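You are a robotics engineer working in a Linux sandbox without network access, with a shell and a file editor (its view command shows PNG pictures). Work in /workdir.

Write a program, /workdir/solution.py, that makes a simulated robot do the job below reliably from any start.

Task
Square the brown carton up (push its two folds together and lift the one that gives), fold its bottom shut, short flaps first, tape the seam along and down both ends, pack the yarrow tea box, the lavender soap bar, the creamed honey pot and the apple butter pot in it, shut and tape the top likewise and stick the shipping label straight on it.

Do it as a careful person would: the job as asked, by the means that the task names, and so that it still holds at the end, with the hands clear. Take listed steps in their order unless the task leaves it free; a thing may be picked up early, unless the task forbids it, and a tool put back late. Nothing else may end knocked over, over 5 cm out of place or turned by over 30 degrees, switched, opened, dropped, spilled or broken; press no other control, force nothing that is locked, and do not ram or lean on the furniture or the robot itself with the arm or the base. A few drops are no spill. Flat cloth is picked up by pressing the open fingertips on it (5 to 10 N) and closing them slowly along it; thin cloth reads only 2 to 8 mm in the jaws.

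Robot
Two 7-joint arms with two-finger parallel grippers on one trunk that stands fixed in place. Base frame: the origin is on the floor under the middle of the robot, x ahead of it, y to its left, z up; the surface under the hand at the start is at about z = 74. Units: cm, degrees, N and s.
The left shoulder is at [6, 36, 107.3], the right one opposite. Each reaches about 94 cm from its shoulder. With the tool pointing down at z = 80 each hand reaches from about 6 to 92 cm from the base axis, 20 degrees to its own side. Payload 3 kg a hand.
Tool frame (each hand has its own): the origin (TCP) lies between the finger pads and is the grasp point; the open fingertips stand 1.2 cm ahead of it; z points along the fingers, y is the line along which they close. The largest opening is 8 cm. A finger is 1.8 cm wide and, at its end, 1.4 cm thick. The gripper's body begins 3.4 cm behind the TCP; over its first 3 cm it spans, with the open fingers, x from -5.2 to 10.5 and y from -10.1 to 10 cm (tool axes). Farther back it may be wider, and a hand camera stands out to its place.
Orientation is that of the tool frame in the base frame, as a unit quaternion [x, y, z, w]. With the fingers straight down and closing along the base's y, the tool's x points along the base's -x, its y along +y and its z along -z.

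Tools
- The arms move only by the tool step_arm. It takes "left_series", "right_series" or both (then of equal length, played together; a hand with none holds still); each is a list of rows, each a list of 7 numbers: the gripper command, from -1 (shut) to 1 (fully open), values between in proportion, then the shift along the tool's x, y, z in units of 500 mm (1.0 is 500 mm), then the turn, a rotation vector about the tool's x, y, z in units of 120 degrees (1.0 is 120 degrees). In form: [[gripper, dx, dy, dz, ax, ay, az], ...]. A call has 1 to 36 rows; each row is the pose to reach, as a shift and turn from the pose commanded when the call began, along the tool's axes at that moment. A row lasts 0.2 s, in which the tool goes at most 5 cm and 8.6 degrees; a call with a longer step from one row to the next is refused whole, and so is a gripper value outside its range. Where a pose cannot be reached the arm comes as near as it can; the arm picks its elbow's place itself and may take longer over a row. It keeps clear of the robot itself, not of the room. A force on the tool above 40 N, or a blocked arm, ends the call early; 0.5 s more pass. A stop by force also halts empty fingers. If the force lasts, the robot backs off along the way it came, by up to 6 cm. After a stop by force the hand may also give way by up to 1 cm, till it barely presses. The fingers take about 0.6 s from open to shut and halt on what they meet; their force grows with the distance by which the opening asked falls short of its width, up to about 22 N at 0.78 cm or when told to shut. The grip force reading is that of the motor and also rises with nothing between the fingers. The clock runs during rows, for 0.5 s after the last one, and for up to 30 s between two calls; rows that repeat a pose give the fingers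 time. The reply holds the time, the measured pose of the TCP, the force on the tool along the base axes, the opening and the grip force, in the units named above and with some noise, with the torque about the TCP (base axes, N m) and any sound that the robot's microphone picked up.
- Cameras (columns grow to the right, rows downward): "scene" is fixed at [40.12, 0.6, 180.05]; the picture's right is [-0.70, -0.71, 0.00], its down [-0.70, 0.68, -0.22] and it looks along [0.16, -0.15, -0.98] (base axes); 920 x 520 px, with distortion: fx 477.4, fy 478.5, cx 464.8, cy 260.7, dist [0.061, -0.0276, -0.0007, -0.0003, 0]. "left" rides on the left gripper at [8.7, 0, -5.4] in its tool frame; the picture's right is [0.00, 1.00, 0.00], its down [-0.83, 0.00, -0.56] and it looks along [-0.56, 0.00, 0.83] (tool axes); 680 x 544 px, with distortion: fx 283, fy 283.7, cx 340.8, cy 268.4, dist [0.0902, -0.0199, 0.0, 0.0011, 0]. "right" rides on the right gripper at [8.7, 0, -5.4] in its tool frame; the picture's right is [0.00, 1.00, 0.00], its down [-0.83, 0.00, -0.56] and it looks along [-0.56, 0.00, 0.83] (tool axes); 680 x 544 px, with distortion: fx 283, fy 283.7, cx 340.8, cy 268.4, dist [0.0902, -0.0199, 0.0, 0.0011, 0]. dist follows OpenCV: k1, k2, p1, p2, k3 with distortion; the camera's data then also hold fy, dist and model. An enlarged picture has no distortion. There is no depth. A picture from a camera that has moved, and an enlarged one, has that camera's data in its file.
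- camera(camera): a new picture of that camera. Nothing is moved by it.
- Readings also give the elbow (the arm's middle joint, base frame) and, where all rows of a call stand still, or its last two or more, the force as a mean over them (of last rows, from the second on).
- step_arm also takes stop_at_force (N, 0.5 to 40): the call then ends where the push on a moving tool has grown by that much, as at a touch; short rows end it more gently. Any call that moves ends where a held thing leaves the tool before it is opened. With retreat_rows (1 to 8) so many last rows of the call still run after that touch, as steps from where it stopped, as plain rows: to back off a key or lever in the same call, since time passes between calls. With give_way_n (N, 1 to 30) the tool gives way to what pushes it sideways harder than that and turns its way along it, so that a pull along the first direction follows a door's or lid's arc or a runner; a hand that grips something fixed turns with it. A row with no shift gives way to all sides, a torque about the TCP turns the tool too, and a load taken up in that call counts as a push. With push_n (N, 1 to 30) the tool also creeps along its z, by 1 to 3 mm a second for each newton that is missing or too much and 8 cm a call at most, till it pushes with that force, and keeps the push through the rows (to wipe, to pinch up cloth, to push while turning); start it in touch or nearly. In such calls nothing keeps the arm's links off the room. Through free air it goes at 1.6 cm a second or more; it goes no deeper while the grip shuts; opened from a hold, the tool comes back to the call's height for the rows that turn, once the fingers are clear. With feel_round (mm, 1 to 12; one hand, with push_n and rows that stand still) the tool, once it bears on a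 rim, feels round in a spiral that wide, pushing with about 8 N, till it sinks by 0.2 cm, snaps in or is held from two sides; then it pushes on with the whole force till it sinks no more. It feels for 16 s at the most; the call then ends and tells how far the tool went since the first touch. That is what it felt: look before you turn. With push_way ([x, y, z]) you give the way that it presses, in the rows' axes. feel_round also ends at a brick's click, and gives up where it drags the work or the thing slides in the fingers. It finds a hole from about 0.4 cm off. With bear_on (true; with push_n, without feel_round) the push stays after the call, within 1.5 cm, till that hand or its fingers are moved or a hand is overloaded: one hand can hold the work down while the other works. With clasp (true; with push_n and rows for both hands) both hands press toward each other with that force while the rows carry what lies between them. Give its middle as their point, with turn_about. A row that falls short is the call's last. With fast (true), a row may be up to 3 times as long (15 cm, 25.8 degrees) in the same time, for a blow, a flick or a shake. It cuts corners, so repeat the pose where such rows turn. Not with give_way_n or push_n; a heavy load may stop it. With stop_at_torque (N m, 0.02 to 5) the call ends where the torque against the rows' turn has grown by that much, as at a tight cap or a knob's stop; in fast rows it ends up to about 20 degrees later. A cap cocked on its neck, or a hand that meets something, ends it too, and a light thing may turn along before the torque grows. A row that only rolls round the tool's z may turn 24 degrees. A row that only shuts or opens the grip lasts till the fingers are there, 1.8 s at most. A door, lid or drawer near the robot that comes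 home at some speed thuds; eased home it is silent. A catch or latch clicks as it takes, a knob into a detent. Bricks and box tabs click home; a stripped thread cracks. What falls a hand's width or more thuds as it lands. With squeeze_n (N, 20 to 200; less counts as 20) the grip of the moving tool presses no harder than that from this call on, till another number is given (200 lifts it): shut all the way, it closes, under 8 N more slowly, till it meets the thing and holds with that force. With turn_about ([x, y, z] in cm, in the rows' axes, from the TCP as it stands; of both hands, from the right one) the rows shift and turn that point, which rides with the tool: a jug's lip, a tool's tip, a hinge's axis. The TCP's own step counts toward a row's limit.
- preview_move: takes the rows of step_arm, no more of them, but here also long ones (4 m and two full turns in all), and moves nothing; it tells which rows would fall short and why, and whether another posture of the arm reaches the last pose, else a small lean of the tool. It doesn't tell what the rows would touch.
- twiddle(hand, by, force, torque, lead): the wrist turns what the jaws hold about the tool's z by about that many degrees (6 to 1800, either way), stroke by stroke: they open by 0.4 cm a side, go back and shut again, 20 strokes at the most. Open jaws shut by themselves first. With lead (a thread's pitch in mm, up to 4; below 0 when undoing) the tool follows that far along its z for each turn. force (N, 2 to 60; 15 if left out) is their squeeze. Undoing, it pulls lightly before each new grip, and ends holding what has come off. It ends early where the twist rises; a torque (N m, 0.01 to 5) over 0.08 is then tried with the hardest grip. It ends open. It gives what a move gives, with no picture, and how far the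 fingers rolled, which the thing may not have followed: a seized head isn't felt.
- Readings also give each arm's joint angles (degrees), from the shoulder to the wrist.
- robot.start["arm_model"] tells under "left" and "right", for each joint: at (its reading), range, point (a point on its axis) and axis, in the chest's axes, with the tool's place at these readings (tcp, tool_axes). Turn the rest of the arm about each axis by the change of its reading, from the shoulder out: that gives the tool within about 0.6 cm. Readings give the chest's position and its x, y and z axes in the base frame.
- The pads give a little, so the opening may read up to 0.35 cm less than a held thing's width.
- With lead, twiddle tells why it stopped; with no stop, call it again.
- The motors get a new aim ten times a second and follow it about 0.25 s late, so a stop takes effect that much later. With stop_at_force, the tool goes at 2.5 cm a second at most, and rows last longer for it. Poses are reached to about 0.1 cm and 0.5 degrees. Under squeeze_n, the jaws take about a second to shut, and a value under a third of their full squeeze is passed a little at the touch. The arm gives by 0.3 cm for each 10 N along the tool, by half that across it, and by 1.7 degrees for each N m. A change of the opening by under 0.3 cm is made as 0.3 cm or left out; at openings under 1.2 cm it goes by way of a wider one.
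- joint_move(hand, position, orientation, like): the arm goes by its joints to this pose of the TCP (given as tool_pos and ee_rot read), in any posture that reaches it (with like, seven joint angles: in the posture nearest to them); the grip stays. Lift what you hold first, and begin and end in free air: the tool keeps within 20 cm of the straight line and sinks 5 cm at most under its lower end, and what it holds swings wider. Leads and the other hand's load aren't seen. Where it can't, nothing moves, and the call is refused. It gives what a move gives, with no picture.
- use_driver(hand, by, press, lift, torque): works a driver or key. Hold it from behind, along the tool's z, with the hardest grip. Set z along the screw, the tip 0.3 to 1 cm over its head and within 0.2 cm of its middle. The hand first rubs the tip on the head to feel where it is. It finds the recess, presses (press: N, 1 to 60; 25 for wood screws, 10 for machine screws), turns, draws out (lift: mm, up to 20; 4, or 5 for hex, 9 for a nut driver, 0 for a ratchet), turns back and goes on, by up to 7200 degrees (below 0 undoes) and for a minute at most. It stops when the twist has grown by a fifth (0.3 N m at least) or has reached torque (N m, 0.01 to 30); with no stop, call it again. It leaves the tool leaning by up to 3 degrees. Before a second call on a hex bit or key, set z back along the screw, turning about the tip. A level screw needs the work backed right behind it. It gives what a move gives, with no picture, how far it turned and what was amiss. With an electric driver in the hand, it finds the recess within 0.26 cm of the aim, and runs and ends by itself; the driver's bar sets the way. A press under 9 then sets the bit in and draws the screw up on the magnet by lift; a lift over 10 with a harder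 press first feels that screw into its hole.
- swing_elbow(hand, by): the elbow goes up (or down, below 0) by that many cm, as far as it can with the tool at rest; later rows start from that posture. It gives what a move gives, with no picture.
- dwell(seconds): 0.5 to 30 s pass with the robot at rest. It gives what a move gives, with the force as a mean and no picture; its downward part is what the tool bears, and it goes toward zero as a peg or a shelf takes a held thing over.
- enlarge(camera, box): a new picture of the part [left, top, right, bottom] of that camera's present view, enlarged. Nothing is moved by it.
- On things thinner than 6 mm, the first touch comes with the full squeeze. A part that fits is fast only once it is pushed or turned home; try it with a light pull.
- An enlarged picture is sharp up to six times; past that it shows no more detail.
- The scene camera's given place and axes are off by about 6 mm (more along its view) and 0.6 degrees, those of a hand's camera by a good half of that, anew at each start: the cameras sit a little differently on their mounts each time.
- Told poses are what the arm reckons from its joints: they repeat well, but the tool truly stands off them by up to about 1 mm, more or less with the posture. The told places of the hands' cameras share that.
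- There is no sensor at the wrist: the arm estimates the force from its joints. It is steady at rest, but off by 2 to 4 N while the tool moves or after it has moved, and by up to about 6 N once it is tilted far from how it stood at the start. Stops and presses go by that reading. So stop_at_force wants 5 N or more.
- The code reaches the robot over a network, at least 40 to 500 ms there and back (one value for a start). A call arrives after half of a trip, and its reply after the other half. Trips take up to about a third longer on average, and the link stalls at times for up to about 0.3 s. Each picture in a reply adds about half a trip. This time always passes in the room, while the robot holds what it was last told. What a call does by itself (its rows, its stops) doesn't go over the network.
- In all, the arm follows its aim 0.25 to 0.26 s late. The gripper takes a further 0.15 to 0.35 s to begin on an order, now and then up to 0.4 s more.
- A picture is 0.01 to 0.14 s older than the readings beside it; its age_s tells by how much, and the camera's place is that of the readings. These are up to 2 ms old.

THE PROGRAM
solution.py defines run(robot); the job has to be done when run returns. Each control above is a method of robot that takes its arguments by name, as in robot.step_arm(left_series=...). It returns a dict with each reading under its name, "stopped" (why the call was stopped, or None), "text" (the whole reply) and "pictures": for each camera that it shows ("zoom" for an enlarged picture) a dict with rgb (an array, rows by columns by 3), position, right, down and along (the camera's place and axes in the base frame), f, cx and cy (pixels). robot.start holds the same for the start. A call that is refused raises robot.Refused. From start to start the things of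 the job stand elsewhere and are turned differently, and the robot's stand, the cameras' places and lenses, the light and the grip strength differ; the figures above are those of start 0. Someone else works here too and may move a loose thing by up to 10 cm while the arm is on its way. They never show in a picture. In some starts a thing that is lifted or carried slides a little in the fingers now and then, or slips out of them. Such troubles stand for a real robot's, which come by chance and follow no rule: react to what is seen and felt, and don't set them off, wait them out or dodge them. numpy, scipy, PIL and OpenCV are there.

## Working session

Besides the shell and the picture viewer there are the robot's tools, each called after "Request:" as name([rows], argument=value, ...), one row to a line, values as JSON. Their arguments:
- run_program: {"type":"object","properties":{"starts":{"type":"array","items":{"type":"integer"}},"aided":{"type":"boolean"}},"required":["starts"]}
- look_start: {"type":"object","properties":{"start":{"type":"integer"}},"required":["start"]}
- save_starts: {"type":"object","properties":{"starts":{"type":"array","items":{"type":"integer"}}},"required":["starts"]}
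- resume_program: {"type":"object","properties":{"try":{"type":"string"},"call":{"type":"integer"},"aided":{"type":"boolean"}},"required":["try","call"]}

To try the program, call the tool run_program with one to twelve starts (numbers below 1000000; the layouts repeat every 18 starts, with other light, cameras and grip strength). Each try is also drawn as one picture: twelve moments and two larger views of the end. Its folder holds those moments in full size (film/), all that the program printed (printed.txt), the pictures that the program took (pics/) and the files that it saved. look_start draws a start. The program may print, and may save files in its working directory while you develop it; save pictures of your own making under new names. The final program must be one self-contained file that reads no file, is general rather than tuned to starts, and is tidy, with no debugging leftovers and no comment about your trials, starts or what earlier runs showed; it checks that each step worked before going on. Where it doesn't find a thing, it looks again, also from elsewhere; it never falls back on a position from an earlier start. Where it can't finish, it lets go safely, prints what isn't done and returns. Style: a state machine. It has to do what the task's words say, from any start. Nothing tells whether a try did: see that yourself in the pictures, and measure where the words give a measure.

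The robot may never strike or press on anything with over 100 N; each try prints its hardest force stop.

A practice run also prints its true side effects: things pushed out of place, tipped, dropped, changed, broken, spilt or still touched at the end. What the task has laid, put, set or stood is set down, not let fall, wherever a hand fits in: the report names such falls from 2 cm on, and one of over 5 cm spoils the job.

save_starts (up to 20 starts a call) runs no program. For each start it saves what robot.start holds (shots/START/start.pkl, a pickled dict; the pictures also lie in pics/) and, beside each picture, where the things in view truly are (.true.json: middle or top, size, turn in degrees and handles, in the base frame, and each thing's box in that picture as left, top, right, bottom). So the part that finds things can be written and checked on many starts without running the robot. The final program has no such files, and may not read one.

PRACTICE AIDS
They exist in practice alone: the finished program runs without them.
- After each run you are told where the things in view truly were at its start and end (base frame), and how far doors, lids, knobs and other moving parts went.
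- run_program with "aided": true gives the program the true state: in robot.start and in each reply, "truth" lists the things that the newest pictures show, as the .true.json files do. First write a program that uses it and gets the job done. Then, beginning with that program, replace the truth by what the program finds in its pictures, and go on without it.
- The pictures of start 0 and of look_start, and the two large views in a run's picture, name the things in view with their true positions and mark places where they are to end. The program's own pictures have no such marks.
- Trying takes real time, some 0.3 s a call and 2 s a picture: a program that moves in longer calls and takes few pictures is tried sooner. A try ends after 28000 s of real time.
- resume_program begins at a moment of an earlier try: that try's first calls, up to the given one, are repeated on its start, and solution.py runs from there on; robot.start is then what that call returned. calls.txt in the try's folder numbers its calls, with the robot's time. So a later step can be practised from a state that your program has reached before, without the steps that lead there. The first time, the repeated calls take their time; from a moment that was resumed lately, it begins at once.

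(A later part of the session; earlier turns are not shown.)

```bash
cd /workdir; cat src/4_arms.py
```

```text
# ---------------------------------------------------------------------------------------------- arms

TIP = np.array([0, 0, 1.2])
OPEN, SHUT = 8.0, 0.0

# Balls (x, y, z, radius) in the tool's frame that cover the gripper's body and camera, and the link behind it.
HAND_BALLS = np.array([(0, y, -5.3, 1.9) for y in np.linspace(-8.3, 8.3, 9)]
                      + [(0, y, -8.0, 3.0) for y in np.linspace(-7, 7, 5)]
                      + [(-3.6, 0, -6.5, 2.2), (9.3, 0, -6.8, 2.1), (5.5, 0, -8.2, 1.8)]
                      + [(0, 0, -13, 4.6), (0, 0, -17.5, 5.0), (0, 0, -22, 5.0)])
LINK_RADII = np.array([8, 7, 6.5, 6.5, 6.5, 6.5, 6.5, 6.5, 6, 6, 6, 6.5, 6, 6])


def hand_balls(opening, load=()):
    fingers = [(0, side * (opening / 2 + out), z, radius)
               for side in (1, -1) for out, z, radius in ((0.7, 0.3, 0.9), (1.0, -1.2, 1.1), (1.4, -2.6, 1.4))]
    return np.vstack([HAND_BALLS, fingers, *load])


def carried(balls, p, R):
    """Balls of the tool's frame in the base frame, for each of the poses."""
    centres = p[..., None, :] + balls[:, :3] @ np.swapaxes(R, -1, -2)
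    return np.concatenate([centres, np.broadcast_to(balls[:, 3:], centres.shape[:-1] + (1,))], -1)


def room(balls, blocks):
    """The least gap between each set of balls and the blocks."""
    gaps = [(block.distance(balls[..., :3]) - balls[..., 3]).min(-1) for block in blocks]
    return np.min(gaps, 0) if gaps else np.full(balls.shape[:-2], 99.0)


def gap(one, two):
    """The least gap between sets of balls."""
    a, b = one[..., :3], two[..., :3]
    square = (a * a).sum(-1)[..., :, None] + (b * b).sum(-1)[..., None, :] - 2 * a @ np.swapaxes(b, -1, -2)
    return (np.sqrt(np.maximum(square, 0)) - one[..., :, None, 3] - two[..., None, :, 3]).min((-1, -2))


class Arm:
    """The kinematics of one arm. Postures are joint angles in radians, and come in batches."""
    NATURAL = np.radians([0, 15, 0, 110, 0, 55, -45])
    STRETCHED = np.radians(40)

    def __init__(self, model, chest, chest_axes):
        self.at = np.radians(model["at"])
        self.low, self.high = np.radians(model["range"]).T
        self.low[3] = max(self.low[3], self.STRETCHED)
        self.points = np.array(model["point"]) @ chest_axes + chest
        self.axes = unit(np.array(model["axis"]) @ chest_axes)
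        self.tool = Pose(np.array(model["tcp"]) @ chest_axes + chest, (np.array(model["tool_axes"]) @ chest_axes).T)
        self.cross = np.array([np.cross(np.eye(3), axis) for axis in self.axes])

    def forward(self, q):
        """The tool's place and axes, and a point on each joint's axis with that axis."""
        R, t = np.broadcast_to(np.eye(3), q.shape[:-1] + (3, 3)), 0
        points, axes = [], []
        for i, K in enumerate(self.cross):
            points.append(R @ self.points[i] + t)
            axes.append(R @ self.axes[i])
            angle = (q[..., i] - self.at[i])[..., None, None]
            R = R @ (np.eye(3) + np.sin(angle) * K + (1 - np.cos(angle)) * (K @ K))
            t = points[i] - R @ self.points[i]
        return R @ self.tool.p + t, R @ self.tool.R, np.stack(points, -2), np.stack(axes, -2)

    def pose(self, q):
        return Pose(*self.forward(q)[:2])

    def solve(self, pose, q, rounds):
        """Moves each posture to the pose by the least turn of its joints, as the robot does; tells which got there."""
        for done in range(rounds + 1):
            p, R, points, axes = self.forward(q)
            miss = np.hstack([(pose.p - p) / 30, Rotation.from_matrix(pose.R @ np.swapaxes(R, 1, 2)).as_rotvec()])
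            size = np.linalg.norm(miss, axis=1)
            if done == rounds or size.max() < 1e-3:
                return q, size < 4e-3
            lever = np.concatenate([np.cross(axes, p[:, None] - points) / 30, axes], 2)
            change = (lever @ np.linalg.solve(np.swapaxes(lever, 1, 2) @ lever + 1e-3 * np.eye(6), miss[..., None]))[..., 0]
            change *= np.minimum(1, 0.4 / (np.abs(change).max(1, keepdims=True) + 1e-9))
            q = np.clip(q + change, self.low + 0.04, self.high - 0.04)

    def postures(self, pose, now):
        """A spread of postures that reach the pose."""
        spread = np.random.default_rng(0).normal(size=(90, 7)) * [0.8, 0.4, 0.8, 0.3, 0.8, 0.6, 1.6]
        q, there = self.solve(pose, np.clip(np.vstack([now, self.NATURAL + spread]), self.low, self.high), 25)
        distinct = []
        for posture in q[there]:
            if all(np.abs(posture - other).max() > 0.2 for other in distinct):
                distinct.append(posture)
        return np.reshape(distinct, (-1, 7))

    def follow(self, poses, q):
        """The courses of the postures that can follow the poses to the end."""
        course = q[:, None]
        for pose in poses:
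            if len(course):
                q, there = self.solve(pose, course[:, -1], 5)
                course = np.concatenate([course, q[:, None]], 1)[there]
        return course[:, 1:]

    def margin(self, q):
        return np.degrees(np.minimum(q - self.low, self.high - q).min(-1))

    def balls(self, q, hand):
        """The balls that cover the arm's links, and those of the hand."""
        p, R, points, axes = self.forward(q)
        shoulder, upper, elbow, wrist = (points[..., i, :] for i in (0, 2, 3, 5))
        forearm = axes[..., 4, :] * np.sign((axes[..., 4, :] * (wrist - elbow)).sum(-1, keepdims=True))
        centres = np.stack([shoulder - 14 * Z, shoulder, *(shoulder + share * (upper - shoulder) for share in (0.28, 0.55, 0.82)),
                            elbow - 4 * axes[..., 3, :], elbow + 4 * axes[..., 3, :],
                            *(wrist - back * forearm for back in (30, 23, 16, 9, 2)),
                            wrist - 5 * axes[..., 5, :], wrist + 5 * axes[..., 5, :]], -2)
        links = np.concatenate([centres, np.broadcast_to(LINK_RADII[:, None], centres.shape[:-1] + (1,))], -1)
        return links, carried(hand, p, R)


@dataclass
class Leg:
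    """A stretch of a move: the poses for each hand that takes part, the pace in cm a row, a wait at its end,
    the pace in degrees a row, and balls that cover what the right hand holds."""
    poses: dict
    step: float = 4.5
    wait: float = 0.0
    swing: float = 8.0
    load: tuple = ()


def both(poses_of, *pace):
    return Leg({hand: list(poses_of(hand)) for hand in HANDS}, *pace)


def rows_of(start, leg, step, swing):
    """The leg's poses, filled in so that the hands keep time with each other."""
    rows, last = {hand: [] for hand in leg.poses}, start
    for poses in zip(*leg.poses.values()):
        goal = dict(zip(leg.poses, poses))
        count = max(last[hand].rows_to(goal[hand], step, swing) for hand in goal)
        for hand in goal:
            rows[hand] += [last[hand].toward(goal[hand], (k + 1) / count) for k in range(count)]
        last = goal
    return rows


def paths_of(legs, step):
    """The poses of the hands through all the legs; a hand waits where a leg leaves it out."""
    last = {hand: poses[0] for leg in legs[::-1] for hand, poses in leg.poses.items()}
    paths = {hand: [] for hand in last}
    for leg in legs:
        rows = rows_of(last, leg, step, 2.4 * step)
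        for hand in paths:
            paths[hand] += rows.get(hand, [last[hand]] * len(next(iter(rows.values()))))
            last[hand] = paths[hand][-1]
    return paths


def swept(legs, opening):
    """The balls that cover the grippers and their loads all along the legs."""
    last, balls = {hand: poses[0] for leg in legs[::-1] for hand, poses in leg.poses.items()}, []
    for leg in legs:
        for hand, poses in rows_of(last, leg, 2.5, 6).items():
            last[hand] = poses[-1]
            balls += [carried(hand_balls(opening, leg.load * (hand == RIGHT)), *map(np.array, zip(*poses))).reshape(-1, 4)]
    return np.vstack(balls)


class Plan(NamedTuple):
    cost: float
    courses: dict
    clearance: float
    margin: float


class Rig:
    """Moves the arms and keeps them clear of each other and of the things in the room."""

    def __init__(self, robot, things):
        self.robot, self.things, self.reading = robot, things, robot.start
        chest, axes = np.array(self.reading["chest position"]), np.array(self.reading["chest axes"])
        self.arms = {hand: Arm(self.reading["arm_model"][hand], chest, axes) for hand in HANDS}
        self.aim = {hand: self.pose(hand) for hand in HANDS}
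        self.opening = {hand: OPEN for hand in HANDS}
        self.load, self.held = dict.fromkeys(HANDS, ()), {}
        self.sounds, self.trail = "", []

    def pose(self, hand):
        return Pose(np.array(self.reading[hand + "_tool_pos"]), Rotation.from_quat(self.reading[hand + "_ee_rot"]).as_matrix())

    def posture(self, hand):
        return np.radians(self.reading[hand + "_joint angles"])

    def force(self, hand):
        return np.array(self.reading[hand + "_ft_force"])

    def width(self, hand):
        return self.reading[hand + "_width"]

    def balls(self, hand, q=None):
        return self.arms[hand].balls(self.posture(hand) if q is None else q, hand_balls(self.width(hand), self.load[hand]))

    def things_with(self, carton):
        return {**self.things, CARTON: carton} if carton else self.things

    def blocks(self, carton=None):
        return [block for thing in self.things_with(carton).values() for block in thing.blocks()]

    # ---- planning

    def check(self, legs, opening, touching, carton=None):
        """Makes sure that the grippers meet nothing besides the things that they are meant to touch."""
        balls = swept(legs, opening)
        for name, thing in sorted(self.things_with(carton).items(), key=lambda entry: entry[0] in KINDS):
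            if name not in touching and room(balls, thing.blocks()) < 0.15:
                raise Blocked(name, balls)

    def plan(self, legs, opening, touching, carton=None):
        """Picks the postures in which to begin the legs, with the carton as it is or as given. An arm that takes no part rests."""
        self.check(legs, opening, touching, carton)
        paths = paths_of(legs, 5)
        hands = list(paths)
        options, blocks = {}, self.blocks(carton)
        for hand in hands:
            arm, now = self.arms[hand], self.posture(hand)
            courses = arm.follow(paths[hand], arm.postures(paths[hand][0], now))
            if not len(courses):
                raise Trouble(f"the {hand} arm does not reach")
            links, gripper = arm.balls(courses[:, ::2], hand_balls(opening, self.load[hand]))
            clear = room(links[..., 2:, :], blocks).min(1)
            cost = (self.crowding(clear) + np.maximum(0, 20 - arm.margin(courses).min(1)) ** 2 / 30
                    + 0.4 * np.linalg.norm(courses[:, 0] - now, axis=1) + 0.4 * np.abs(np.diff(courses, axis=1)).max(2).sum(1))
            best = np.argsort(cost)[:14]
            options[hand] = courses[best], np.concatenate([links, gripper], -2)[best], cost[best], clear[best]
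        for hand in set(HANDS) - set(hands):
            still = np.concatenate(self.balls(hand, self.rest_posture(hand)), -2)[None, None]
            options[hand] = [None], still, np.zeros(1), np.full(1, 99.0)
        (_, left, left_cost, left_clear), (_, right, right_cost, right_clear) = options[LEFT], options[RIGHT]
        apart = np.array([gap(one, right).min(1) for one in left])
        cost = left_cost[:, None] + right_cost + self.crowding(apart)
        i, j = np.unravel_index(cost.argmin(), cost.shape)
        clearance = min(apart[i, j], left_clear[i], right_clear[j])
        if clearance < 0.3:
            raise Trouble("the arms have no room")
        courses = {hand: options[hand][0][k] for hand, k in zip(HANDS, (i, j)) if hand in hands}
        return Plan(cost[i, j], courses, clearance, min(self.arms[hand].margin(courses[hand]).min() for hand in hands))

    @staticmethod
    def crowding(clearance):
        return np.maximum(0, 6 - clearance) ** 2 / 2 + 100 * (clearance < 0.3)

    def route(self, hand, goal):
        """Postures that lead to the goal through free air, or None."""
        arm, now, blocks = self.arms[hand], self.posture(hand), self.blocks()
        other = np.concatenate(self.balls(OTHER[hand]))

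        def clearance(q):
            links, gripper = self.balls(hand, q)
            return np.min([room(links[..., 2:, :], blocks), room(gripper, blocks),
                           gap(np.concatenate([links, gripper], -2), other), gap(gripper, links[..., :5, :])], 0)

        def raised(q):
            return arm.solve(arm.pose(q).raised(8), q[None], 10)[0][0]

        share = np.linspace(0, 1, 13)[:, None]
        wanted = min(3.0, *(clearance(np.array([now, goal])) - 0.3))
        noise = np.random.default_rng(0).normal(size=(60, 7)) * np.linspace(0.1, 0.7, 60)[:, None]
        middles = np.clip((now + goal) / 2 + noise, arm.low + 0.15, arm.high - 0.15)
        routes = [[now, goal], [now, raised(now), raised(goal), goal]] + [[now, middle, goal] for middle in middles]
        routes += [[now, raised(now), middle, raised(goal), goal] for middle in middles]
        for route in routes:
            if clearance(np.vstack([a + share * (b - a) for a, b in zip(route, route[1:])])).min() >= wanted:
                return route
        return None

    # ---- moving

    def call(self, control, **arguments):
        try:
            self.reading = control(**arguments)
        except self.robot.Refused as refusal:
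            raise Trouble(f"a move was refused: {refusal}")
        self.sounds += " ".join(line for line in self.reading["text"].splitlines() if "heard" in line)
        if "left the tool" in str(self.reading["stopped"]) or any(self.width(hand) < width - 0.8 for hand, width in self.held.items()):
            self.aim = {hand: self.pose(hand) for hand in HANDS}
            self.trail, self.load, self.held = [], dict.fromkeys(HANDS, ()), {}
            raise Lost("a thing has slipped out of the fingers")

    def play(self, rows, **options):
        """Plays the rows, and tells why they were stopped, if they were."""
        for first in range(0, len(next(iter(rows.values()))), 36):
            part, series = {hand: [self.aim[hand]] + poses[first:first + 36] for hand, poses in rows.items()}, {}
            for hand, (aim, *poses) in part.items():
                series[hand + "_series"] = [np.r_[self.opening[hand] / 4 - 1, (pose.p - aim.p) @ aim.R / 50,
                                                  aim.turn_to(pose) / 120].tolist() for pose in poses]
            self.call(self.robot.step_arm, **series, **options)
            stopped = self.reading["stopped"] or ("out of reach" if "out of reach" in self.reading["text"] else None)
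            self.aim.update({hand: self.pose(hand) if stopped else poses[-1] for hand, poses in part.items()})
            if stopped:
                done = np.argmin(sum(np.array([self.aim[hand].rows_to(pose, 0.1, 0.5) for pose in poses]) for hand, poses in part.items()))
                part = {hand: poses[:max(done, 1)] for hand, poses in part.items()}
            self.trail.append((part, dict(self.opening)))
            if stopped:
                return stopped
        return None

    def perform(self, *legs, **options):
        """Plays the legs, which are all for the same hands, in as few calls as their waits allow."""
        rows, start = {}, dict(self.aim)
        for leg in legs:
            for hand, poses in rows_of(start, leg, leg.step, leg.swing).items():
                rows[hand] = rows.get(hand, []) + poses
                start[hand] = poses[-1]
            if leg.wait or leg is legs[-1]:
                stopped, rows = self.play(rows, **options), {}
                if stopped:
                    raise Trouble(f"the arm stopped: {stopped}")
            if leg.wait:
                self.call(self.robot.dwell, seconds=leg.wait)

    def feel(self, leg, force):
        """Plays a leg until it ends or the hand meets this force; tells whether it did."""
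        return self.play(rows_of(self.aim, leg, leg.step, leg.swing), stop_at_force=force) is not None

    def grip(self, openings, **options):
        changed = {hand: opening for hand, opening in openings.items() if options or opening != self.opening[hand]}
        self.opening.update(changed)
        for hand in (hand for hand in changed if changed[hand] > SHUT):
            self.load[hand], _ = (), self.held.pop(hand, None)
        if changed:
            self.play({hand: [self.aim[hand]] * 4 for hand in changed}, **options)

    def back_out(self):
        """Takes the hands back the way they came, and lets go of things where they were taken."""
        try:
            for rows, openings in self.trail[::-1]:
                self.grip(openings)
                self.perform(Leg({hand: poses[::-1] for hand, poses in rows.items()}))
        finally:
            self.trail = []

    def come_free(self):
        """Backs out, sets down whatever a hand still holds, and opens the hands in free air."""
        self.back_out()
        for hand, width in dict(self.held).items():
            self.feel(Leg({hand: [self.aim[hand].raised(TABLE + 2 - self.aim[hand].p[2])]}, 0.5), 10)
            self.grip({hand: min(width + 2, OPEN)})
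        for hand in HANDS:
            if room(self.balls(hand)[1], self.blocks()) < 3:
                self.play(rows_of(self.aim, Leg({hand: [self.aim[hand].raised(10)]}), 2, 8))
        self.grip(dict.fromkeys(HANDS, OPEN))
        self.trail = []

    def swing(self, hand, route):
        """Follows a route by joint moves, in pieces so short that the tool neither strays nor sinks far in one."""
        arm = self.arms[hand]
        for start, end in zip(route, route[1:]):
            places = arm.forward(np.linspace(start, end, 9))[0]
            stray = np.linalg.norm(places - np.linspace(places[0], places[-1], 9), axis=1).max()
            if stray > 12 or places[:, 2].min() < min(places[[0, -1], 2]) - 2.5 or np.abs(end - start).max() > 2:
                self.swing(hand, [start, (start + end) / 2, end])
            elif np.abs(end - start).max() > 0.05:
                pose = arm.pose(end)
                self.call(self.robot.joint_move, hand=hand, position=pose.p.tolist(), like=np.degrees(end).tolist(),
                          orientation=Rotation.from_matrix(pose.R).as_quat().tolist())
                self.aim[hand] = self.pose(hand)
                if self.reading["stopped"]:
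                    raise Trouble(f"the arm stopped: {self.reading['stopped']}")

    def natural(self, hand, pose):
        return self.arms[hand].solve(pose, Arm.NATURAL[None], 40)[0][0]

    def rest_posture(self, hand):
        """High beside the work, with the camera on it."""
        pose = Pose(np.array([54, 36 * SIDE[hand] - 16, 113]), frame(-Z, x=-heading(-75 * SIDE[hand])))
        return self.natural(hand, pose)

    def rest(self):
        self.bring({hand: self.rest_posture(hand) for hand in HANDS})

    def begin(self, plan):
        self.bring({hand: plan.courses[hand][0] if hand in plan.courses else self.rest_posture(hand) for hand in HANDS})

    def bring(self, goals):
        """Brings the arms into these postures; where they are in each other's way, one steps aside."""
        self.trail = []
        for _ in range(3):
            for hand in list(goals):
                fits = all(gap(np.concatenate(self.balls(hand, goals[hand])), np.concatenate(self.balls(other))) > 3
                           for other in goals if other != hand)
                route = self.route(hand, goals[hand]) if fits else None
                if route:
                    self.swing(hand, route)
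                    del goals[hand]
            if not goals:
                return
            for hand in goals:
                self.swing(hand, self.route(hand, self.rest_posture(hand)) or [])
        raise Trouble("the arms find no free way")
```

```bash
cd /workdir; cat src/5_moves.py
```

```text
# ------------------------------------------------------------------------------------ paths of the hands

FINGER_EDGE = np.array([-0.9, 0, 1.2])
HOVER = 14.0

# Where the flaps spring back to after each move.
LONG_SPREAD = dict(right=-70, left=-70)
SHORT_SHUT = dict(far=89, near=89)
LONG_AJAR = dict(right=45, left=45)
ALL_SHUT = dict(right=90, far=90, left=90, near=90)


class Move(NamedTuple):
    """What both hands do, with this opening, to bring the carton from a start to a goal."""
    start: Carton
    goal: Carton
    opening: float
    legs: list
    touching: tuple = (CARTON,)

    def carton_balls(self):
        way = self.start.way_to(self.goal, 4, 12) if self.start.stance == self.goal.stance else []
        return np.vstack([where.balls() for where in way + [self.goal]])


def leaning(camera_side, lean):
    """The tool points down and leans away from its camera's side by this angle."""
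    return frame(-Z * cos(lean) + camera_side * sin(lean), x=camera_side)


def drag_flat(carton, goal, lean):
    """Both hands press on the flat carton and slide it to the goal."""
    def pads(hand, where, height):
        return Pose.placing(TIP, where.at(7.5 - 15 * SIDE[hand], 0, TABLE + 2 * CARD + height), leaning(-SIDE[hand] * where.ahead, lean))

    legs = [both(lambda hand: [pads(hand, carton, HOVER + 2), pads(hand, carton, 2)]),
            both(lambda hand: [pads(hand, carton, -0.35)], 0.5),
            both(lambda hand: [pads(hand, where, -0.35) for where in carton.way_to(goal)], 1.5),
            both(lambda hand: [pads(hand, goal, 1.5)], 0.7),
            both(lambda hand: [pads(hand, goal, HOVER + 2)])]
    return Move(carton, goal, 5.2, legs)


def fold_stop(carton, shift=0.0, lean=8.0):
    """The left fingers stand against the fold that stays on the table."""
    height = np.interp(lean, [8, 29], [0.45, 1.1])
    return Pose.placing(FINGER_EDGE, carton.at(shift - LENGTH / 2 - 0.4, 0, TABLE + height), leaning(-carton.ahead, -lean))


def push_folds(carton, harder=0.0):
    """The hands push the two folds together, and the right one lifts its fold until the carton gapes."""
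    def fold(inward, height):
        return Pose.placing(FINGER_EDGE, carton.at(LENGTH / 2 + WIDTH + 0.4 - inward, 0, TABLE + 0.4 + height),
                            leaning(carton.ahead, 6))

    def arc(angle, slack=0.0):
        return fold(1 + WIDTH * (1 - cos(angle)) - 0.35 * sin(angle) - slack, WIDTH * (sin(angle) - 0.035))

    stop, wide = fold_stop(carton), fold_stop(carton, -0.5)
    squeeze = [fold(inward + harder, height) for inward, height in ((1.5, 0), (1.9, 0.7), (2.3, 1.4), (2.7, 2.1), (3.0, 2.8))]
    rise = [arc(angle) for angle in steps(25, 60, 5)]
    sink = [arc(angle, 0.3) for angle in steps(55, 20, 5)] + [arc(20, 2)]
    legs = [Leg({LEFT: [wide.raised(HOVER + 6), wide.raised(2.5)], RIGHT: [fold(-0.5, HOVER + 6), fold(-0.5, 2.5)]}),
            Leg({LEFT: [wide, stop], RIGHT: [fold(-0.5, 0), fold(0, 0)]}, 0.8),
            Leg({LEFT: [stop] * len(squeeze), RIGHT: squeeze}, 0.25),
            Leg({LEFT: [stop] * len(rise), RIGHT: rise}, 0.8),
            Leg({LEFT: [stop] * len(sink), RIGHT: sink}, 1.5),
            Leg({LEFT: [wide.raised(2), wide.raised(HOVER + 6)], RIGHT: [arc(20, 2).raised(2), arc(20, 2).raised(HOVER)]})]
    return Move(carton, replace(carton, corner=15), 5.2, legs)


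def square_up(carton, along, hold=10):
    """The right fingers cradle the lifted fold and lead it over, past square, so that the carton springs back to square.
    The left hand pushes the carton so far along meanwhile, and holds it until its own friction does."""
    R = frame(-Z - 0.3 * carton.ahead, y=-carton.ahead)
    gape = min(carton.corner, 80)

    def shift(angle):
        return np.interp(angle, [gape + 4, max(60, gape + 8)], [0, along])

    def cradle(angle, outward, height):
        fold = carton.at(shift(angle) + LENGTH / 2 + WIDTH * cos(angle) + 0.3 + outward, 0,
                         TABLE + 2 * CARD + WIDTH * sin(angle) + height)
        return Pose.placing(np.array([0, -3.0, -0.6]), fold, R)

    def stop(angle):
        return fold_stop(carton, shift(angle), np.interp(angle, [56, 82], [8, 29]))

    wide, rise = stop(gape).moved(-0.5 * carton.ahead), steps(gape, 88, 4)
    aside = stop(88).moved(4 * Z - 4 * carton.ahead)
    clear = fold_stop(carton, -4).raised(HOVER + 6)
    over, free = steps(88, 134, 4), cradle(134, -0.3, -0.8)
    legs = [Leg({LEFT: [wide.raised(HOVER + 6), wide.raised(2.5)], RIGHT: [cradle(gape, 1.2, HOVER + 2), cradle(gape, 1.2, 3)]}),
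            Leg({LEFT: [wide, stop(gape)], RIGHT: [cradle(gape, 1.2, 0.2), cradle(gape, -0.5, 0.2)]}, 0.6),
            Leg({LEFT: [stop(angle) for angle in rise], RIGHT: [cradle(angle, -0.35, 0.15) for angle in rise]}, 1.0, swing=3),
            Leg({LEFT: [stop(88)], RIGHT: [cradle(88, -0.3, -0.9)]}, 0.3),
            Leg({LEFT: [aside, aside.raised(6), clear], RIGHT: [cradle(88, -0.3, -0.9)] * 3}, 2.5),
            Leg({LEFT: [clear] * len(over), RIGHT: [cradle(angle, -0.3, -0.8) for angle in over]}, 1.0, wait=hold),
            Leg({LEFT: [clear], RIGHT: [free.moved(10 * Z + 4 * carton.ahead)]}, 0.6),
            Leg({LEFT: [clear], RIGHT: [free.moved(22 * Z + 6 * carton.ahead)]})]
    return Move(carton, carton.put(carton.at(along, 0, 0), corner=92), 6, legs)


def roll(start, take, goal, put, half, angle, pitches):
    """The hands clasp two walls at the height `take`, lift the carton, roll it away from the robot about the line
    between them, and set it down at the height `put`. Start and goal are the middle of that line, and head across it."""
    def clasp(hand, where, height, rolled, slack):
        pitch, inward = np.interp(rolled, [0, angle], pitches), -SIDE[hand] * where.aside
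        up, edge = turn(where.aside, rolled) @ Z, 0.9 * np.clip(pitch / 3, -1, 1)
        wall = where.at(0, SIDE[hand] * (half + CARD + slack), height)
        return Pose.placing(np.array([-edge, 0, 1.2]), wall + edge * up, frame(inward * cos(pitch) - up * sin(pitch), x=-up))

    def watch(hand):
        above = clasp(hand, start, take + HOVER, 0, 4)
        return Pose(above.p + 4 * Z, leaning(SIDE[hand] * start.aside, -45))

    high = TABLE + 20
    return [both(lambda hand: [watch(hand), clasp(hand, start, take + HOVER, 0, 4), clasp(hand, start, take, 0, 2.5)]),
            both(lambda hand: [clasp(hand, start, take, 0, -0.7)], 0.5),
            both(lambda hand: [clasp(hand, start, high, 0, -0.7)], 1.0),
            both(lambda hand: [clasp(hand, where, high, 0, -0.7) for where in start.way_to(goal)], 1.0, 0, 3),
            both(lambda hand: [clasp(hand, goal, high, rolled, -0.7) for rolled in steps(0, angle, 6)], 1.0, 0, 4),
            both(lambda hand: [clasp(hand, goal, put + 1.5, angle, -0.7)], 1.5),
            both(lambda hand: [clasp(hand, goal, put, angle, -0.7)], 0.4),
            both(lambda hand: [clasp(hand, goal, put, angle, 2)], 1.0),
            both(lambda hand: [clasp(hand, goal, put + 18, angle, 5)])]


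def stand_up(carton, goal):
    """The lying carton is clasped by its short walls and stood on its top flaps."""
    up_the_wall = 12.0
    start = Thing(*carton.at(up_the_wall * cos(carton.corner), 0, 0)[:2], carton.yaw + 90)
    end = Thing(*goal.at(0, WIDTH / 2 - up_the_wall, 0)[:2], goal.yaw - 90)
    take, put = TABLE + CARD + up_the_wall * sin(carton.corner), TABLE + FLAP + WALL / 2 + 0.05
    return Move(carton, goal, 6, roll(start, take, end, put, LENGTH / 2, 90, (6, 0)))


def turn_over(carton, site):
    """The carton is clasped by its long walls and stood on its taped bottom."""
    under_rim, goal = 7.4, replace(site, stance=UPRIGHT)
    return Move(carton, goal, OPEN, roll(carton, carton.rim - under_rim, goal, TABLE + CARD + under_rim + 0.05, WIDTH / 2, 180, (13, -13)))


def on_flap(hinge, out, angle, reach, lean, face=1, slack=0.0):
    """The fingertips on the outer (1) or inner (-1) face of a flap, this far from its hinge."""
    way, normal = Z * cos(angle) - out * sin(angle), out * cos(angle) + Z * sin(angle)
    tip = hinge + reach * way + face * normal * (CARD / 2 + slack + 0.9 * abs(cos(angle + lean)))
    return Pose.placing(TIP, tip, leaning(out, -lean))


def long_hinge(carton, hand):
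    return carton.at(0, SIDE[hand] * (WIDTH + CARD) / 2, carton.rim), SIDE[hand] * carton.aside


def spread_long_flaps(carton, site):
    """The hands bend the long flaps out of the way from inside, and bring the carton to the site by them."""
    def inside(hand, where, angle, slack=0.0):
        return on_flap(*long_hinge(where, hand), angle, 6.5, 15, -1, slack)

    def entry(hand):
        return inside(hand, carton, np.clip(carton.left if hand == LEFT else carton.right, -35, 25), 1.5)

    goal = carton.put(site.place, yaw=site.yaw, **LONG_SPREAD)
    legs = [both(lambda hand: [entry(hand).raised(HOVER), entry(hand).raised(3)]),
            both(lambda hand: [entry(hand)] + [inside(hand, carton, angle) for angle in (-35, -40)], 1.2),
            both(lambda hand: [inside(hand, where, -40) for where in carton.way_to(goal)], 1.5, 0, 4),
            both(lambda hand: [inside(hand, goal, angle) for angle in steps(-40, -120, 8)], 1.6, 5),
            both(lambda hand: [inside(hand, goal, angle) for angle in steps(-110, -50, 10)], 1.6),
            both(lambda hand: [inside(hand, goal, -50).raised(HOVER)])]
    return Move(carton, goal, OPEN, legs)


def fold_short_flaps(carton, hold=8):
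    """The hands fold the short flaps far past shut, so that they spring back to shut."""
    def outside(hand, angle, slack=0.0):
        end = SIDE[hand] * np.sign(carton.yaw)
        hinge = carton.at(end * (LENGTH + CARD) / 2, 0, carton.rim - CARD)
        return on_flap(hinge, end * carton.ahead, angle, np.interp(angle, [100, 150], [4.6, 3.6]),
                       np.interp(angle, [100, 140], [12, 5]), 1, slack)

    first = min(carton.far, carton.near, 60)
    legs = [both(lambda hand: [outside(hand, first, 1.8).raised(HOVER), outside(hand, first, 1.8).raised(4)]),
            both(lambda hand: [outside(hand, first, 1.8)], 2),
            both(lambda hand: [outside(hand, angle) for angle in steps(first, 155, 8)], 1.6, hold),
            both(lambda hand: [outside(hand, angle) for angle in steps(155, 60, 10)], 1.6),
            both(lambda hand: [outside(hand, 60).raised(HOVER)])]
    return Move(carton, replace(carton, **SHORT_SHUT), OPEN, legs)


def fold_long_flaps(carton, site, hold=18):
    """The hands raise the long flaps by their edges, bring the carton to the site by them and hold them shut.
    While the flaps lean out the fingers stay upright, or they would wedge the light carton off the table."""
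    def outside(hand, where, angle, slack=0.0):
        hinge, out = long_hinge(where, hand)
        lean, reach = np.interp(angle, [-15, 5, 30, 80], [0, 22, 22, 30]), np.interp(angle, [-30, 0], [7.0, 6.5])
        if angle > -lean:
            return on_flap(hinge, out, angle, reach, lean, 1, slack)
        R = leaning(out, -lean)
        edge = hinge + FLAP * (Z * cos(angle) - out * sin(angle))
        return Pose.placing(TIP, edge + R @ [1.08 + slack, 0, FLAP - reach], R)

    first = float(np.clip(min(carton.left, carton.right) - 5, -75, -10))
    goal = carton.put(site.place, yaw=site.yaw, **LONG_AJAR)
    legs = [both(lambda hand: [outside(hand, carton, first, 1.5).raised(height) for height in (HOVER + 2, 4)]),
            both(lambda hand: [outside(hand, carton, first, 1.5)], 2),
            both(lambda hand: [outside(hand, carton, angle) for angle in steps(first, 0, 7)], 1.2),
            both(lambda hand: [outside(hand, where, 0) for where in carton.way_to(goal)], 1.5, 0, 4),
            both(lambda hand: [outside(hand, goal, angle) for angle in steps(0, 92, 7.5)], 1.0, hold),
            both(lambda hand: [outside(hand, goal, angle) for angle in steps(80, 30, 10)], 1.6),
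            both(lambda hand: [outside(hand, goal, 30).raised(HOVER)])]
    return Move(carton, goal, OPEN, legs)


def on_lid(carton, ahead, aside, height, R):
    return Pose.placing(TIP, carton.at(ahead, aside, carton.lid + height), R)


# The gun is taken with the tool pitched; its weight then turns it until its handle rests on the hand's camera.
GUN_GRASP, GUN_PITCH, GUN_REST = (-3.7, -1.7), 15.0, 19.0
ROLLER = np.array([-17.8 * cos(GUN_REST), -3.05, 17.8 * sin(GUN_REST)])
GUN_BALLS = np.array([(-7.4 * cos(GUN_REST), 2.45, 7.4 * sin(GUN_REST), 6.0), (*ROLLER, 2.0)])


def fetch_gun(gun):
    """Gives the legs to reach for the gun, to lift it, to lay it back and to leave it."""
    grasp = Pose(gun.at(*GUN_GRASP, Gun.AXIS), leaning(-gun.ahead, -GUN_PITCH))
    return ([Leg({RIGHT: [grasp.raised(HOVER), grasp.raised(4)]}), Leg({RIGHT: [grasp]}, 0.5)],
            [Leg({RIGHT: [grasp.raised(4)]}, 1.0), Leg({RIGHT: [grasp.raised(30)]}, 2.5)],
            [Leg({RIGHT: [grasp.raised(30), grasp.raised(4)]}, 2.5, swing=5), Leg({RIGHT: [grasp]}, 0.4)],
            [Leg({RIGHT: [grasp.raised(4)]}, 1.5), Leg({RIGHT: [grasp.raised(HOVER + 6)]})])


class Taping(NamedTuple):
    hover: list
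    far_half: list
    near_half: list
    cuts: list
    leave: list


def tape_seam(carton):
    """The left fingers straddle the seam and hold both flaps down, while the gun goes up the far end and over the lid.
    Then they move to the left flap to steady the carton, and the gun goes down the near end and tips to cut the tape."""
    def gun(ahead, height, lean):
        R = turn(carton.aside, -lean) @ frame(carton.aside * cos(GUN_REST) - Z * sin(GUN_REST), x=Z)
        return Pose.placing(ROLLER, carton.at(ahead, 0, carton.lid + height), R)

    def straddle(height):
        return on_lid(carton, -9, 0, 0.35 + height, leaning(-carton.ahead, -22))

    def steady(height):
        return on_lid(carton, 6, 6, 0.42 + height, leaning(carton.aside, -28))

    def leg(left, right, step, swing=3):
        count = max(len(left), len(right))
        right = [gun(*stop) for stop in right]
        return Leg({LEFT: left * (count // len(left)), RIGHT: right * (count // len(right))}, step, 0, swing, (GUN_BALLS,))

    above, halfway, past = (15, 6, 15), (3.5, 0.6, 13), (-5, 0.6, 25)
    holding, steadying = [straddle(-1.2)], [steady(-0.7)]
    far_corner = [(12.7, -5, 12), (12.6, -2, 12), (12.7, -0.3, 12), (12.9, 0.8, 12), (12.3, 1.3, 15), (11.5, 1.2, 15)]
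    near_corner = [(-9, 0.6, 40), (-12.4, 0.7, 50), (-14.2, 0.4, 50), (-14.2, -1.2, 50), (-13.1, -1.2, 50), (-13.1, -5, 50)]
    aside = [straddle(7).moved(17 * carton.aside), steady(6).moved(9 * carton.aside - 6 * carton.ahead)]
    return Taping([leg([straddle(HOVER + 2)], [(15, 10, 15)], 3, 5)],
                  [leg([straddle(7)], [above], 3),
                   leg([straddle(0.5), straddle(-0.3), *holding], [above], 0.5),
                   leg(holding, [(15, 0, 12), (14.7, -5, 12)], 2),
                   leg(holding, [*far_corner, (11.3, 0.6, 15), halfway], 0.5),
                   leg([straddle(4)], [halfway], 1),
                   leg(aside, [halfway], 4, 8)],
                  [leg([steady(3).moved(3 * carton.aside)], [past], 0.6),
                   leg([steady(0.5), *steadying], [past], 0.4),
                   leg(steadying, near_corner, 0.5, 2)],
                  [leg(steadying, [(-13.1, -5, lean)], 0.5, 2) for lean in (35, 29, 23)],
                  [leg([*steadying, steady(4)], [(-16, -5, 35)], 0.8),
                   leg([steady(HOVER).moved(6 * carton.aside)], [(-16, 7, 25)], 3)])


def whole_taping(carton, gun):
    reach, lift, lower, _ = fetch_gun(gun)
    return Move(carton, replace(carton, sealed=True, **ALL_SHUT), OPEN, sum(tape_seam(carton), reach + lift) + lower, (CARTON, GUN))


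def watch_end(carton, hand, end):
    """The hand's camera looks down on the lid and on one end."""
    return [Leg({hand: [on_lid(carton, 17 * end, 0, 15, leaning(end * carton.ahead, 0))]})]


def carry(good, goal, yaw, goal_yaw, height):
    """The left hand takes the good at about this yaw, and puts it down at about that one. Gives the legs to reach for it,
    to lift and bring it, to lower it and to leave it. A box comes down a little aside, clear of the carton's wall."""
    kind = good.kind

    def holding(thing, about):
        yaw = about if kind.round else about + wrap(thing.yaw - about, 180)
        return Pose(thing.place - kind.off_centre * heading(yaw) + (thing.top - kind.depth) * Z, leaning(-heading(yaw), kind.lean))

    take, put = holding(good, yaw), holding(goal, goal_yaw)
    lifted, aside = take.raised(height), put.moved(-0.4 * kind.off_centre * heading(goal_yaw))
    above = aside.raised(lifted.p[2] - put.p[2])
    over = [Pose(lifted.toward(above, share).p, leaning(-heading(yaw + share * (goal_yaw - yaw)), kind.lean))
            for share in steps(0, 1, 0.125)[1:-1]]
    return ([Leg({LEFT: [take.raised(9), take.raised(3.5)]}), Leg({LEFT: [take]}, 0.5)],
            [Leg({LEFT: [take.raised(2)]}, 1.0), Leg({LEFT: [lifted, *over, above]}, 3.5)],
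            [Leg({LEFT: [aside.raised(6), put.raised(3)]}, 2.5), Leg({LEFT: [put.raised(-0.15)]}, 0.4)],
            [Leg({LEFT: [put.raised(3)]}, 1.5), Leg({LEFT: [put.raised(9), above]})])


def slide(good, goal, hand, yaw, roll):
    """Fingertips press on a good that cannot be taken, and slide it over the table. With a roll, the hand is open
    and presses with its outer finger alone, which reaches farther."""
    R = leaning(-heading(yaw), 0 if roll else 8) @ turn(X, -roll)
    pad = np.array([0, np.sign(roll) * OPEN / 2, 1.2])

    def pads(where, height):
        return Pose.placing(pad, where.place + (good.top + height) * Z, R)

    return [Leg({hand: [pads(good, 10), pads(good, 1.5)]}), Leg({hand: [pads(good, -0.3)]}, 0.4),
            Leg({hand: [pads(goal, -0.3)]}, 0.8), Leg({hand: [pads(goal, 1.5)]}, 0.6), Leg({hand: [pads(goal, 10)]})]


def label_hold(way, pitch):
    return frame(way * cos(pitch) - Z * sin(pitch), x=np.cross(Z, way))


def peel_label(label):
    """The left hand pinches the label's free end and peels it up. Gives the legs before and while it holds it."""
    pinch = Pose.placing(TIP, label.at(1.6 - Label.LENGTH / 2, 0, label.z + 0.6), label_hold(label.ahead, 38))
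    back = pinch.moved(-4 * label.ahead)
    return ([Leg({LEFT: [back.moved(9 * Z - 4 * label.ahead), back]}), Leg({LEFT: [pinch]}, 1.0)],
            [Leg({LEFT: [pinch.moved(up * Z - off * label.ahead) for off, up in ((1, 1), (2, 3), (3, 6), (5, 10))]}, 0.6),
             Leg({LEFT: [pinch.moved(18 * Z - 8 * label.ahead)]}, 2.5)])


LABEL_ASIDE = 4.4


def lay_label(carton):
    """The label's far end comes down first and the rest is rolled on. Gives the legs before and after letting go."""
    def tip(ahead, height, pitch):
        return on_lid(carton, ahead, LABEL_ASIDE, height - 0.25, label_hold(carton.ahead, pitch))

    return ([Leg({LEFT: [tip(-1, 16, 40)]}, 2.0), Leg({LEFT: [tip(-0.3, 9, 40)]}, 2.0),
             Leg({LEFT: [tip(-0.3, 7.6, 40), tip(-1.8, 5.6, 47), tip(-2.9, 3.2, 54), tip(-3.1, 2.7, 55)]}, 0.6, swing=3)],
            [Leg({LEFT: [tip(-5, 2.9, 55), tip(-9, 4, 55)]}, 0.5), Leg({LEFT: [tip(-9, HOVER, 55)]})])


def press_label(label):
    """The shut fingers press the label down, spot by spot."""
    def pads(ahead, height):
        return Pose.placing(TIP, label.at(ahead, 0, label.z + height), leaning(-label.ahead, 0))

    spots, legs = (4.3, 1.4, -1.4, -4.3), []
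    for ahead in spots:
        legs += [Leg({LEFT: [pads(ahead, 2)]}, 2.5), Leg({LEFT: [pads(ahead, -0.3)]}, 0.4, 0.5), Leg({LEFT: [pads(ahead, 2)]}, 1.0)]
    return [Leg({LEFT: [pads(spots[0], HOVER)]}), *legs, Leg({LEFT: [pads(spots[-1], HOVER)]})]
```

```bash
cd /workdir; sed -n 1,260p src/6_job.py
```

```text
# -------------------------------------------------------------------------------------------- the job

TRIES = 4
SURVEY_POSES = [{LEFT: ((64, 16, 112), 0, 22), RIGHT: ((64, -52, 112), 0, 22)},
                {LEFT: ((64, 2, 110), -85, 10), RIGHT: ((64, -32, 110), 85, 10)},
                {LEFT: ((52, 24, 118), -30, 15), RIGHT: ((52, -40, 118), 30, 15)}]


def cheapest(options, plan_for, enough=3):
    """Of the first few options that can be planned, the one with the cheapest plan, and that plan."""
    plans, troubles = [], [Trouble("there is no place for the move")]
    for option in options:
        try:
            plans.append((option, plan_for(option)))
        except Trouble as trouble:
            troubles.append(trouble)
        if len(plans) == enough:
            break
    if not plans:
        raise max(troubles[::-1], key=lambda trouble: isinstance(trouble, Blocked) and trouble.name in KINDS)
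    return min(plans, key=lambda entry: entry[1].cost)


def opening_moves(flat):
    gaping = push_folds(flat)
    return [gaping, square_up(gaping.goal, 6)]


def folding_moves(fold):
    spread = spread_long_flaps(replace(fold, yaw=72), fold)
    upright = replace(spread.goal, stance=UPRIGHT)
    return [spread, fold_short_flaps(spread.goal), spread_long_flaps(replace(fold, stance=UPRIGHT, yaw=20), fold), fold_short_flaps(upright)]


def taping_moves(fold, tape, gun):
    shut = [fold_long_flaps(replace(fold, stance=stance, **LONG_SPREAD, **SHORT_SHUT), tape) for stance in (INVERTED, UPRIGHT)]
    taped = [whole_taping(move.goal, gun) for move in shut]
    turned = turn_over(taped[0].goal, tape)
    return [*shut, *taped, turned, spread_long_flaps(turned.goal, fold)]


def room_for(moves):
    """The balls near the table that cover the hands and the carton in these moves."""
    balls = np.vstack([part for move in moves for part in (swept(move.legs, move.opening), move.carton_balls())])
    return balls[balls[:, 2] - balls[:, 3] < TABLE + 7]


def grasp_yaws(good):
    """The yaws at which the left hand can take the good."""
    return [yaw for yaw in (range(-210, 91, 30) if good.kind.round else wrap(good.yaw, 180) + np.array([-180, 0, 180])) if -240 < yaw < 110]


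def jaws_for(good):
    return good.kind.size[1] + 1.8


class Job:
    """The states are the methods from `survey` on. Each one does a step and looks at the result; `next_state` then
    tells from what was seen which step is due, so a step that did not work is done again."""

    def __init__(self, robot):
        self.robot, self.things = robot, {}
        self.rig = Rig(robot, self.things)
        self.mounts = {hand: np.zeros(6) for hand in HANDS}
        self.flat_site = self.fold_site = self.tape_site = self.keep_out = None
        self.packed, self.taped, self.label = {}, [], None
        self.in_way, self.needed = None, np.empty((0, 4))
        self.carton_guesses, self.pressed, self.finished = [], False, False
        self.tries, self.attempt = Counter(), 0

    @property
    def carton(self):
        return self.things[CARTON]

    def run(self):
        state = self.survey
        while not self.finished:
            step = state.__name__, len(self.packed), len(self.taped)
            self.attempt, self.tries[step] = self.tries[step], self.tries[step] + 1
            if self.attempt >= TRIES * (3 if state in (self.make_room, self.recover, self.finish) else 1):
                self.finished, state = state == self.finish, self.finish
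                continue
            try:
                state = state() or self.next_state()
            except Trouble as trouble:
                print(f"{state.__name__}: {trouble}")
                state = self.state_after(trouble, state)
        for part in self.not_done():
            print("Not done:", part)

    def next_state(self):
        carton, to_pack = self.carton, self.taped and len(self.packed) < len(KINDS)
        if carton.stance == LYING:
            if carton.corner < 10 and not carton.is_near(self.flat_site, 2.5, 5):
                return self.lay_out
            self.in_way = next((name for name in KINDS if not self.is_handy(self.things[name])), None)
            if self.in_way:
                return self.make_room
            return self.open_up if carton.corner < 10 else self.square if carton.corner < 82 else self.stand
        if carton.stance in self.taped:
            return self.turn if carton.stance == INVERTED else self.finish if self.pressed else self.press if self.label else self.stick
        if carton.sealed:
            return self.tape
        if min(carton.left, carton.right) > 25 and not to_pack:
            return self.tape if min(carton.left, carton.right) > 37 and carton.is_near(self.tape_site, 4, 8) else self.fold_long
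        if min(carton.far, carton.near) > 82 and not to_pack:
            return self.fold_long
        if max(carton.left, carton.right) > -45 or not carton.is_near(self.fold_site, 4, 10):
            return self.spread
        return self.pack if to_pack else self.fold_short

    def state_after(self, trouble, state):
        if state in (self.survey, self.inspect, self.finish):
            return state
        if isinstance(trouble, Blocked) and trouble.name in KINDS:
            self.in_way, self.needed = trouble.name, trouble.balls
            return self.make_room
        return self.next_state() if isinstance(trouble, Moved) else self.recover

    def not_done(self):
        stands = CARTON in self.things and self.carton.stance != LYING
        straight = self.pressed and abs(wrap(self.label.yaw - self.carton.yaw, 180)) < 5
        parts = {"squaring the carton up": stands, "shutting and taping its bottom": INVERTED in self.taped,
                 **{f"packing the {name}": name in self.packed for name in KINDS},
                 "shutting and taping its top": UPRIGHT in self.taped, "sticking the label on straight": straight}
        return [part for part, done in parts.items() if not done]

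    # ---- looking

    def views(self):
        balls = np.vstack([part for hand in HANDS for part in self.rig.balls(hand)])
        return [View(self.robot.camera(camera=hand)["pictures"][hand], hand, self.mounts[hand], balls) for hand in HANDS]

    def views_all_round(self):
        views = []
        for poses in SURVEY_POSES[:2 + (self.attempt > 0)]:
            self.rig.bring({hand: self.rig.natural(hand, Pose(np.array(place, float), leaning(-heading(yaw), lean)))
                            for hand, (place, yaw, lean) in poses.items()})
            views += self.views()
        return views

    def look(self, *names, angles=()):
        """Finds the named things anew, and any loose thing that has left its place in sight."""
        views = self.views()
        for name in [*names, *(name for name in (GUN, *KINDS) if name in self.things and name not in names)]:
            thing, others = self.things[name], shapes_of(self.things, [name])
            if name in names or (is_in_sight(thing, views, others) and not is_there(thing, views, others, 0.5)):
                seen = locate(thing, views, others, angles=angles * (name == CARTON))
                if seen and (name in names or not seen.is_near(thing, 1.5, 10)):
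                    self.things[name] = seen
                elif name in names:
                    raise Lost(f"the {name} is not in sight")
        return views

    def find_carton(self, views):
        """Finds the carton in any of the shapes that its last move may have left it in."""
        others = shapes_of(self.things, [CARTON])
        fits = [locate(guess, views, others, angles=guess.ANGLES) for guess in self.carton_guesses or [self.carton]]
        if not any(fits):
            raise Lost("the carton is not in sight")
        self.things[CARTON] = max(filter(None, fits), key=lambda fit: support(fit, views, others))
        self.carton_guesses = []

    def approach(self, plan, openings, *names):
        """Brings the hands to the start of a move, and looks from there whether the plan still holds."""
        before = dict(self.things)
        self.rig.grip(openings)
        self.rig.begin(plan)
        self.look(*names)
        for name, thing in self.things.items():
            if not thing.is_near(before[name], 2, 8):
                raise Moved(f"the {name} has moved")

    # ---- planning

    def check_way(self, name, balls):
        """Makes sure that the thing comes up against no other where these balls are."""
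        now = self.things[name].balls()
        for other, thing in sorted(self.things.items(), key=lambda entry: entry[0] in KINDS):
            if other not in (name, BENCH) and room(balls, thing.blocks()) < min(0.8, room(now, thing.blocks()) - 0.2):
                raise Blocked(other, balls)

    def plan_move(self, move):
        self.check_way(CARTON, move.carton_balls())
        return self.rig.plan(move.legs, move.opening, move.touching, move.start)

    def cost_of(self, moves):
        """What it costs the arms to make the moves and to clear the goods away for them."""
        balls, goods = room_for(moves), {name: self.things.pop(name) for name in KINDS}
        try:
            return (sum(self.plan_move(move).cost for move in moves)
                    + 8 * sum(room(balls, good.blocks()) < 0.5 for good in goods.values()))
        except Trouble:
            return np.inf
        finally:
            self.things.update(goods)

    def choose_sites(self):
        """Picks where on the bench the carton is opened, where its short flaps are folded and where it is taped."""
        def ranked(sites, moves_at, extra):
            costs = [self.cost_of(moves_at(site)) + extra * np.linalg.norm(site.place - start) for site in sites]
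            return [sites[i] for i in np.argsort(costs) if costs[i] < np.inf]

        xs, gun = max(self.things[BENCH].x + 12, 48) + np.array([0, 4, 8]), self.things[GUN]
        start = self.carton.place
        flats = ranked([Carton(x + 1, y, -90) for x, y in product(xs, range(-34, -9, 3))], opening_moves, 0.1)
        folds = ranked([Carton(x, y, yaw, INVERTED, 90) for x, y, yaw in product(xs, range(-29, -12, 4), (60, 52))], folding_moves, 0)
        for flat, fold in zip(flats[:1] * 5, folds):
            start = fold.place
            sites = [fold.put(fold.place + (x, y, 0), yaw=20) for x, y in product((-4, 0, 4), (-8, -4, 0, 4)) if fold.x + x >= xs[0]]
            for tape in ranked(sites, lambda site: taping_moves(fold, site, gun), 0.2):
                self.flat_site, self.fold_site, self.tape_site = flat, fold, tape
                self.keep_out = room_for(opening_moves(flat) + folding_moves(fold) + taping_moves(fold, tape, gun))
                return
        raise Trouble("the bench has no room for the carton")

    def plan_take(self, good, touching=(), carton=None):
        """A plan to take the good if it stood there."""
        return cheapest(grasp_yaws(good), lambda yaw: self.rig.plan(
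            carry(good, good, yaw, yaw, 9)[0], jaws_for(good), [good.name, *touching], carton), 1)[1]

    def is_handy(self, good, margin=0.5):
        """Whether a good that stands there is out of the way, and can be taken when it is to be packed."""
        try:
            return (room(self.keep_out, good.blocks()) > margin
                    and bool(self.plan_take(good, KINDS, replace(self.fold_site, stance=UPRIGHT, **LONG_SPREAD))))
        except Trouble:
            return False

    # ---- moves that several states share

    def work(self, moves):
        """Makes the first two-handed move on the carton that can be made, and looks at what came of it."""
        index, plan = cheapest(range(len(moves())), lambda index: self.plan_move(moves()[index]), 1)
        self.approach(plan, dict.fromkeys(HANDS, moves()[index].opening), CARTON)
        move = moves()[index]
        start, goal = self.carton_guesses = [move.start, move.goal]
        self.rig.perform(*move.legs)
        self.rig.trail, self.things[CARTON] = [], goal
        self.look(CARTON, angles=[name for name in goal.ANGLES if abs(getattr(goal, name) - getattr(start, name)) > 3])
        self.carton_guesses = []

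    def take(self, hand, reach, width, **options):
        """Goes down round a thing, feeling for a touch, and grips it."""
        self.rig.perform(*reach[:-1])
        if self.rig.feel(reach[-1], 14):
            raise Trouble("the fingers came down on something")
        self.rig.grip({hand: SHUT}, **options)
        if abs(self.rig.width(hand) - width) > 0.6:
            raise Trouble("the fingers missed their hold")
        self.rig.held[hand] = self.rig.width(hand)

    def set_down(self, hand, lower, opening, leave):
        """Lowers a thing until it bears on what is under it, and only then lets go."""
        self.rig.perform(*lower[:-1])
        self.rig.feel(lower[-1], 10)
        if self.rig.aim[hand].p[2] > lower[-1].poses[hand][-1].p[2] + 1.2:
            raise Trouble("the thing does not go down into its place")
        self.rig.grip({hand: opening})
        self.rig.trail = []
```

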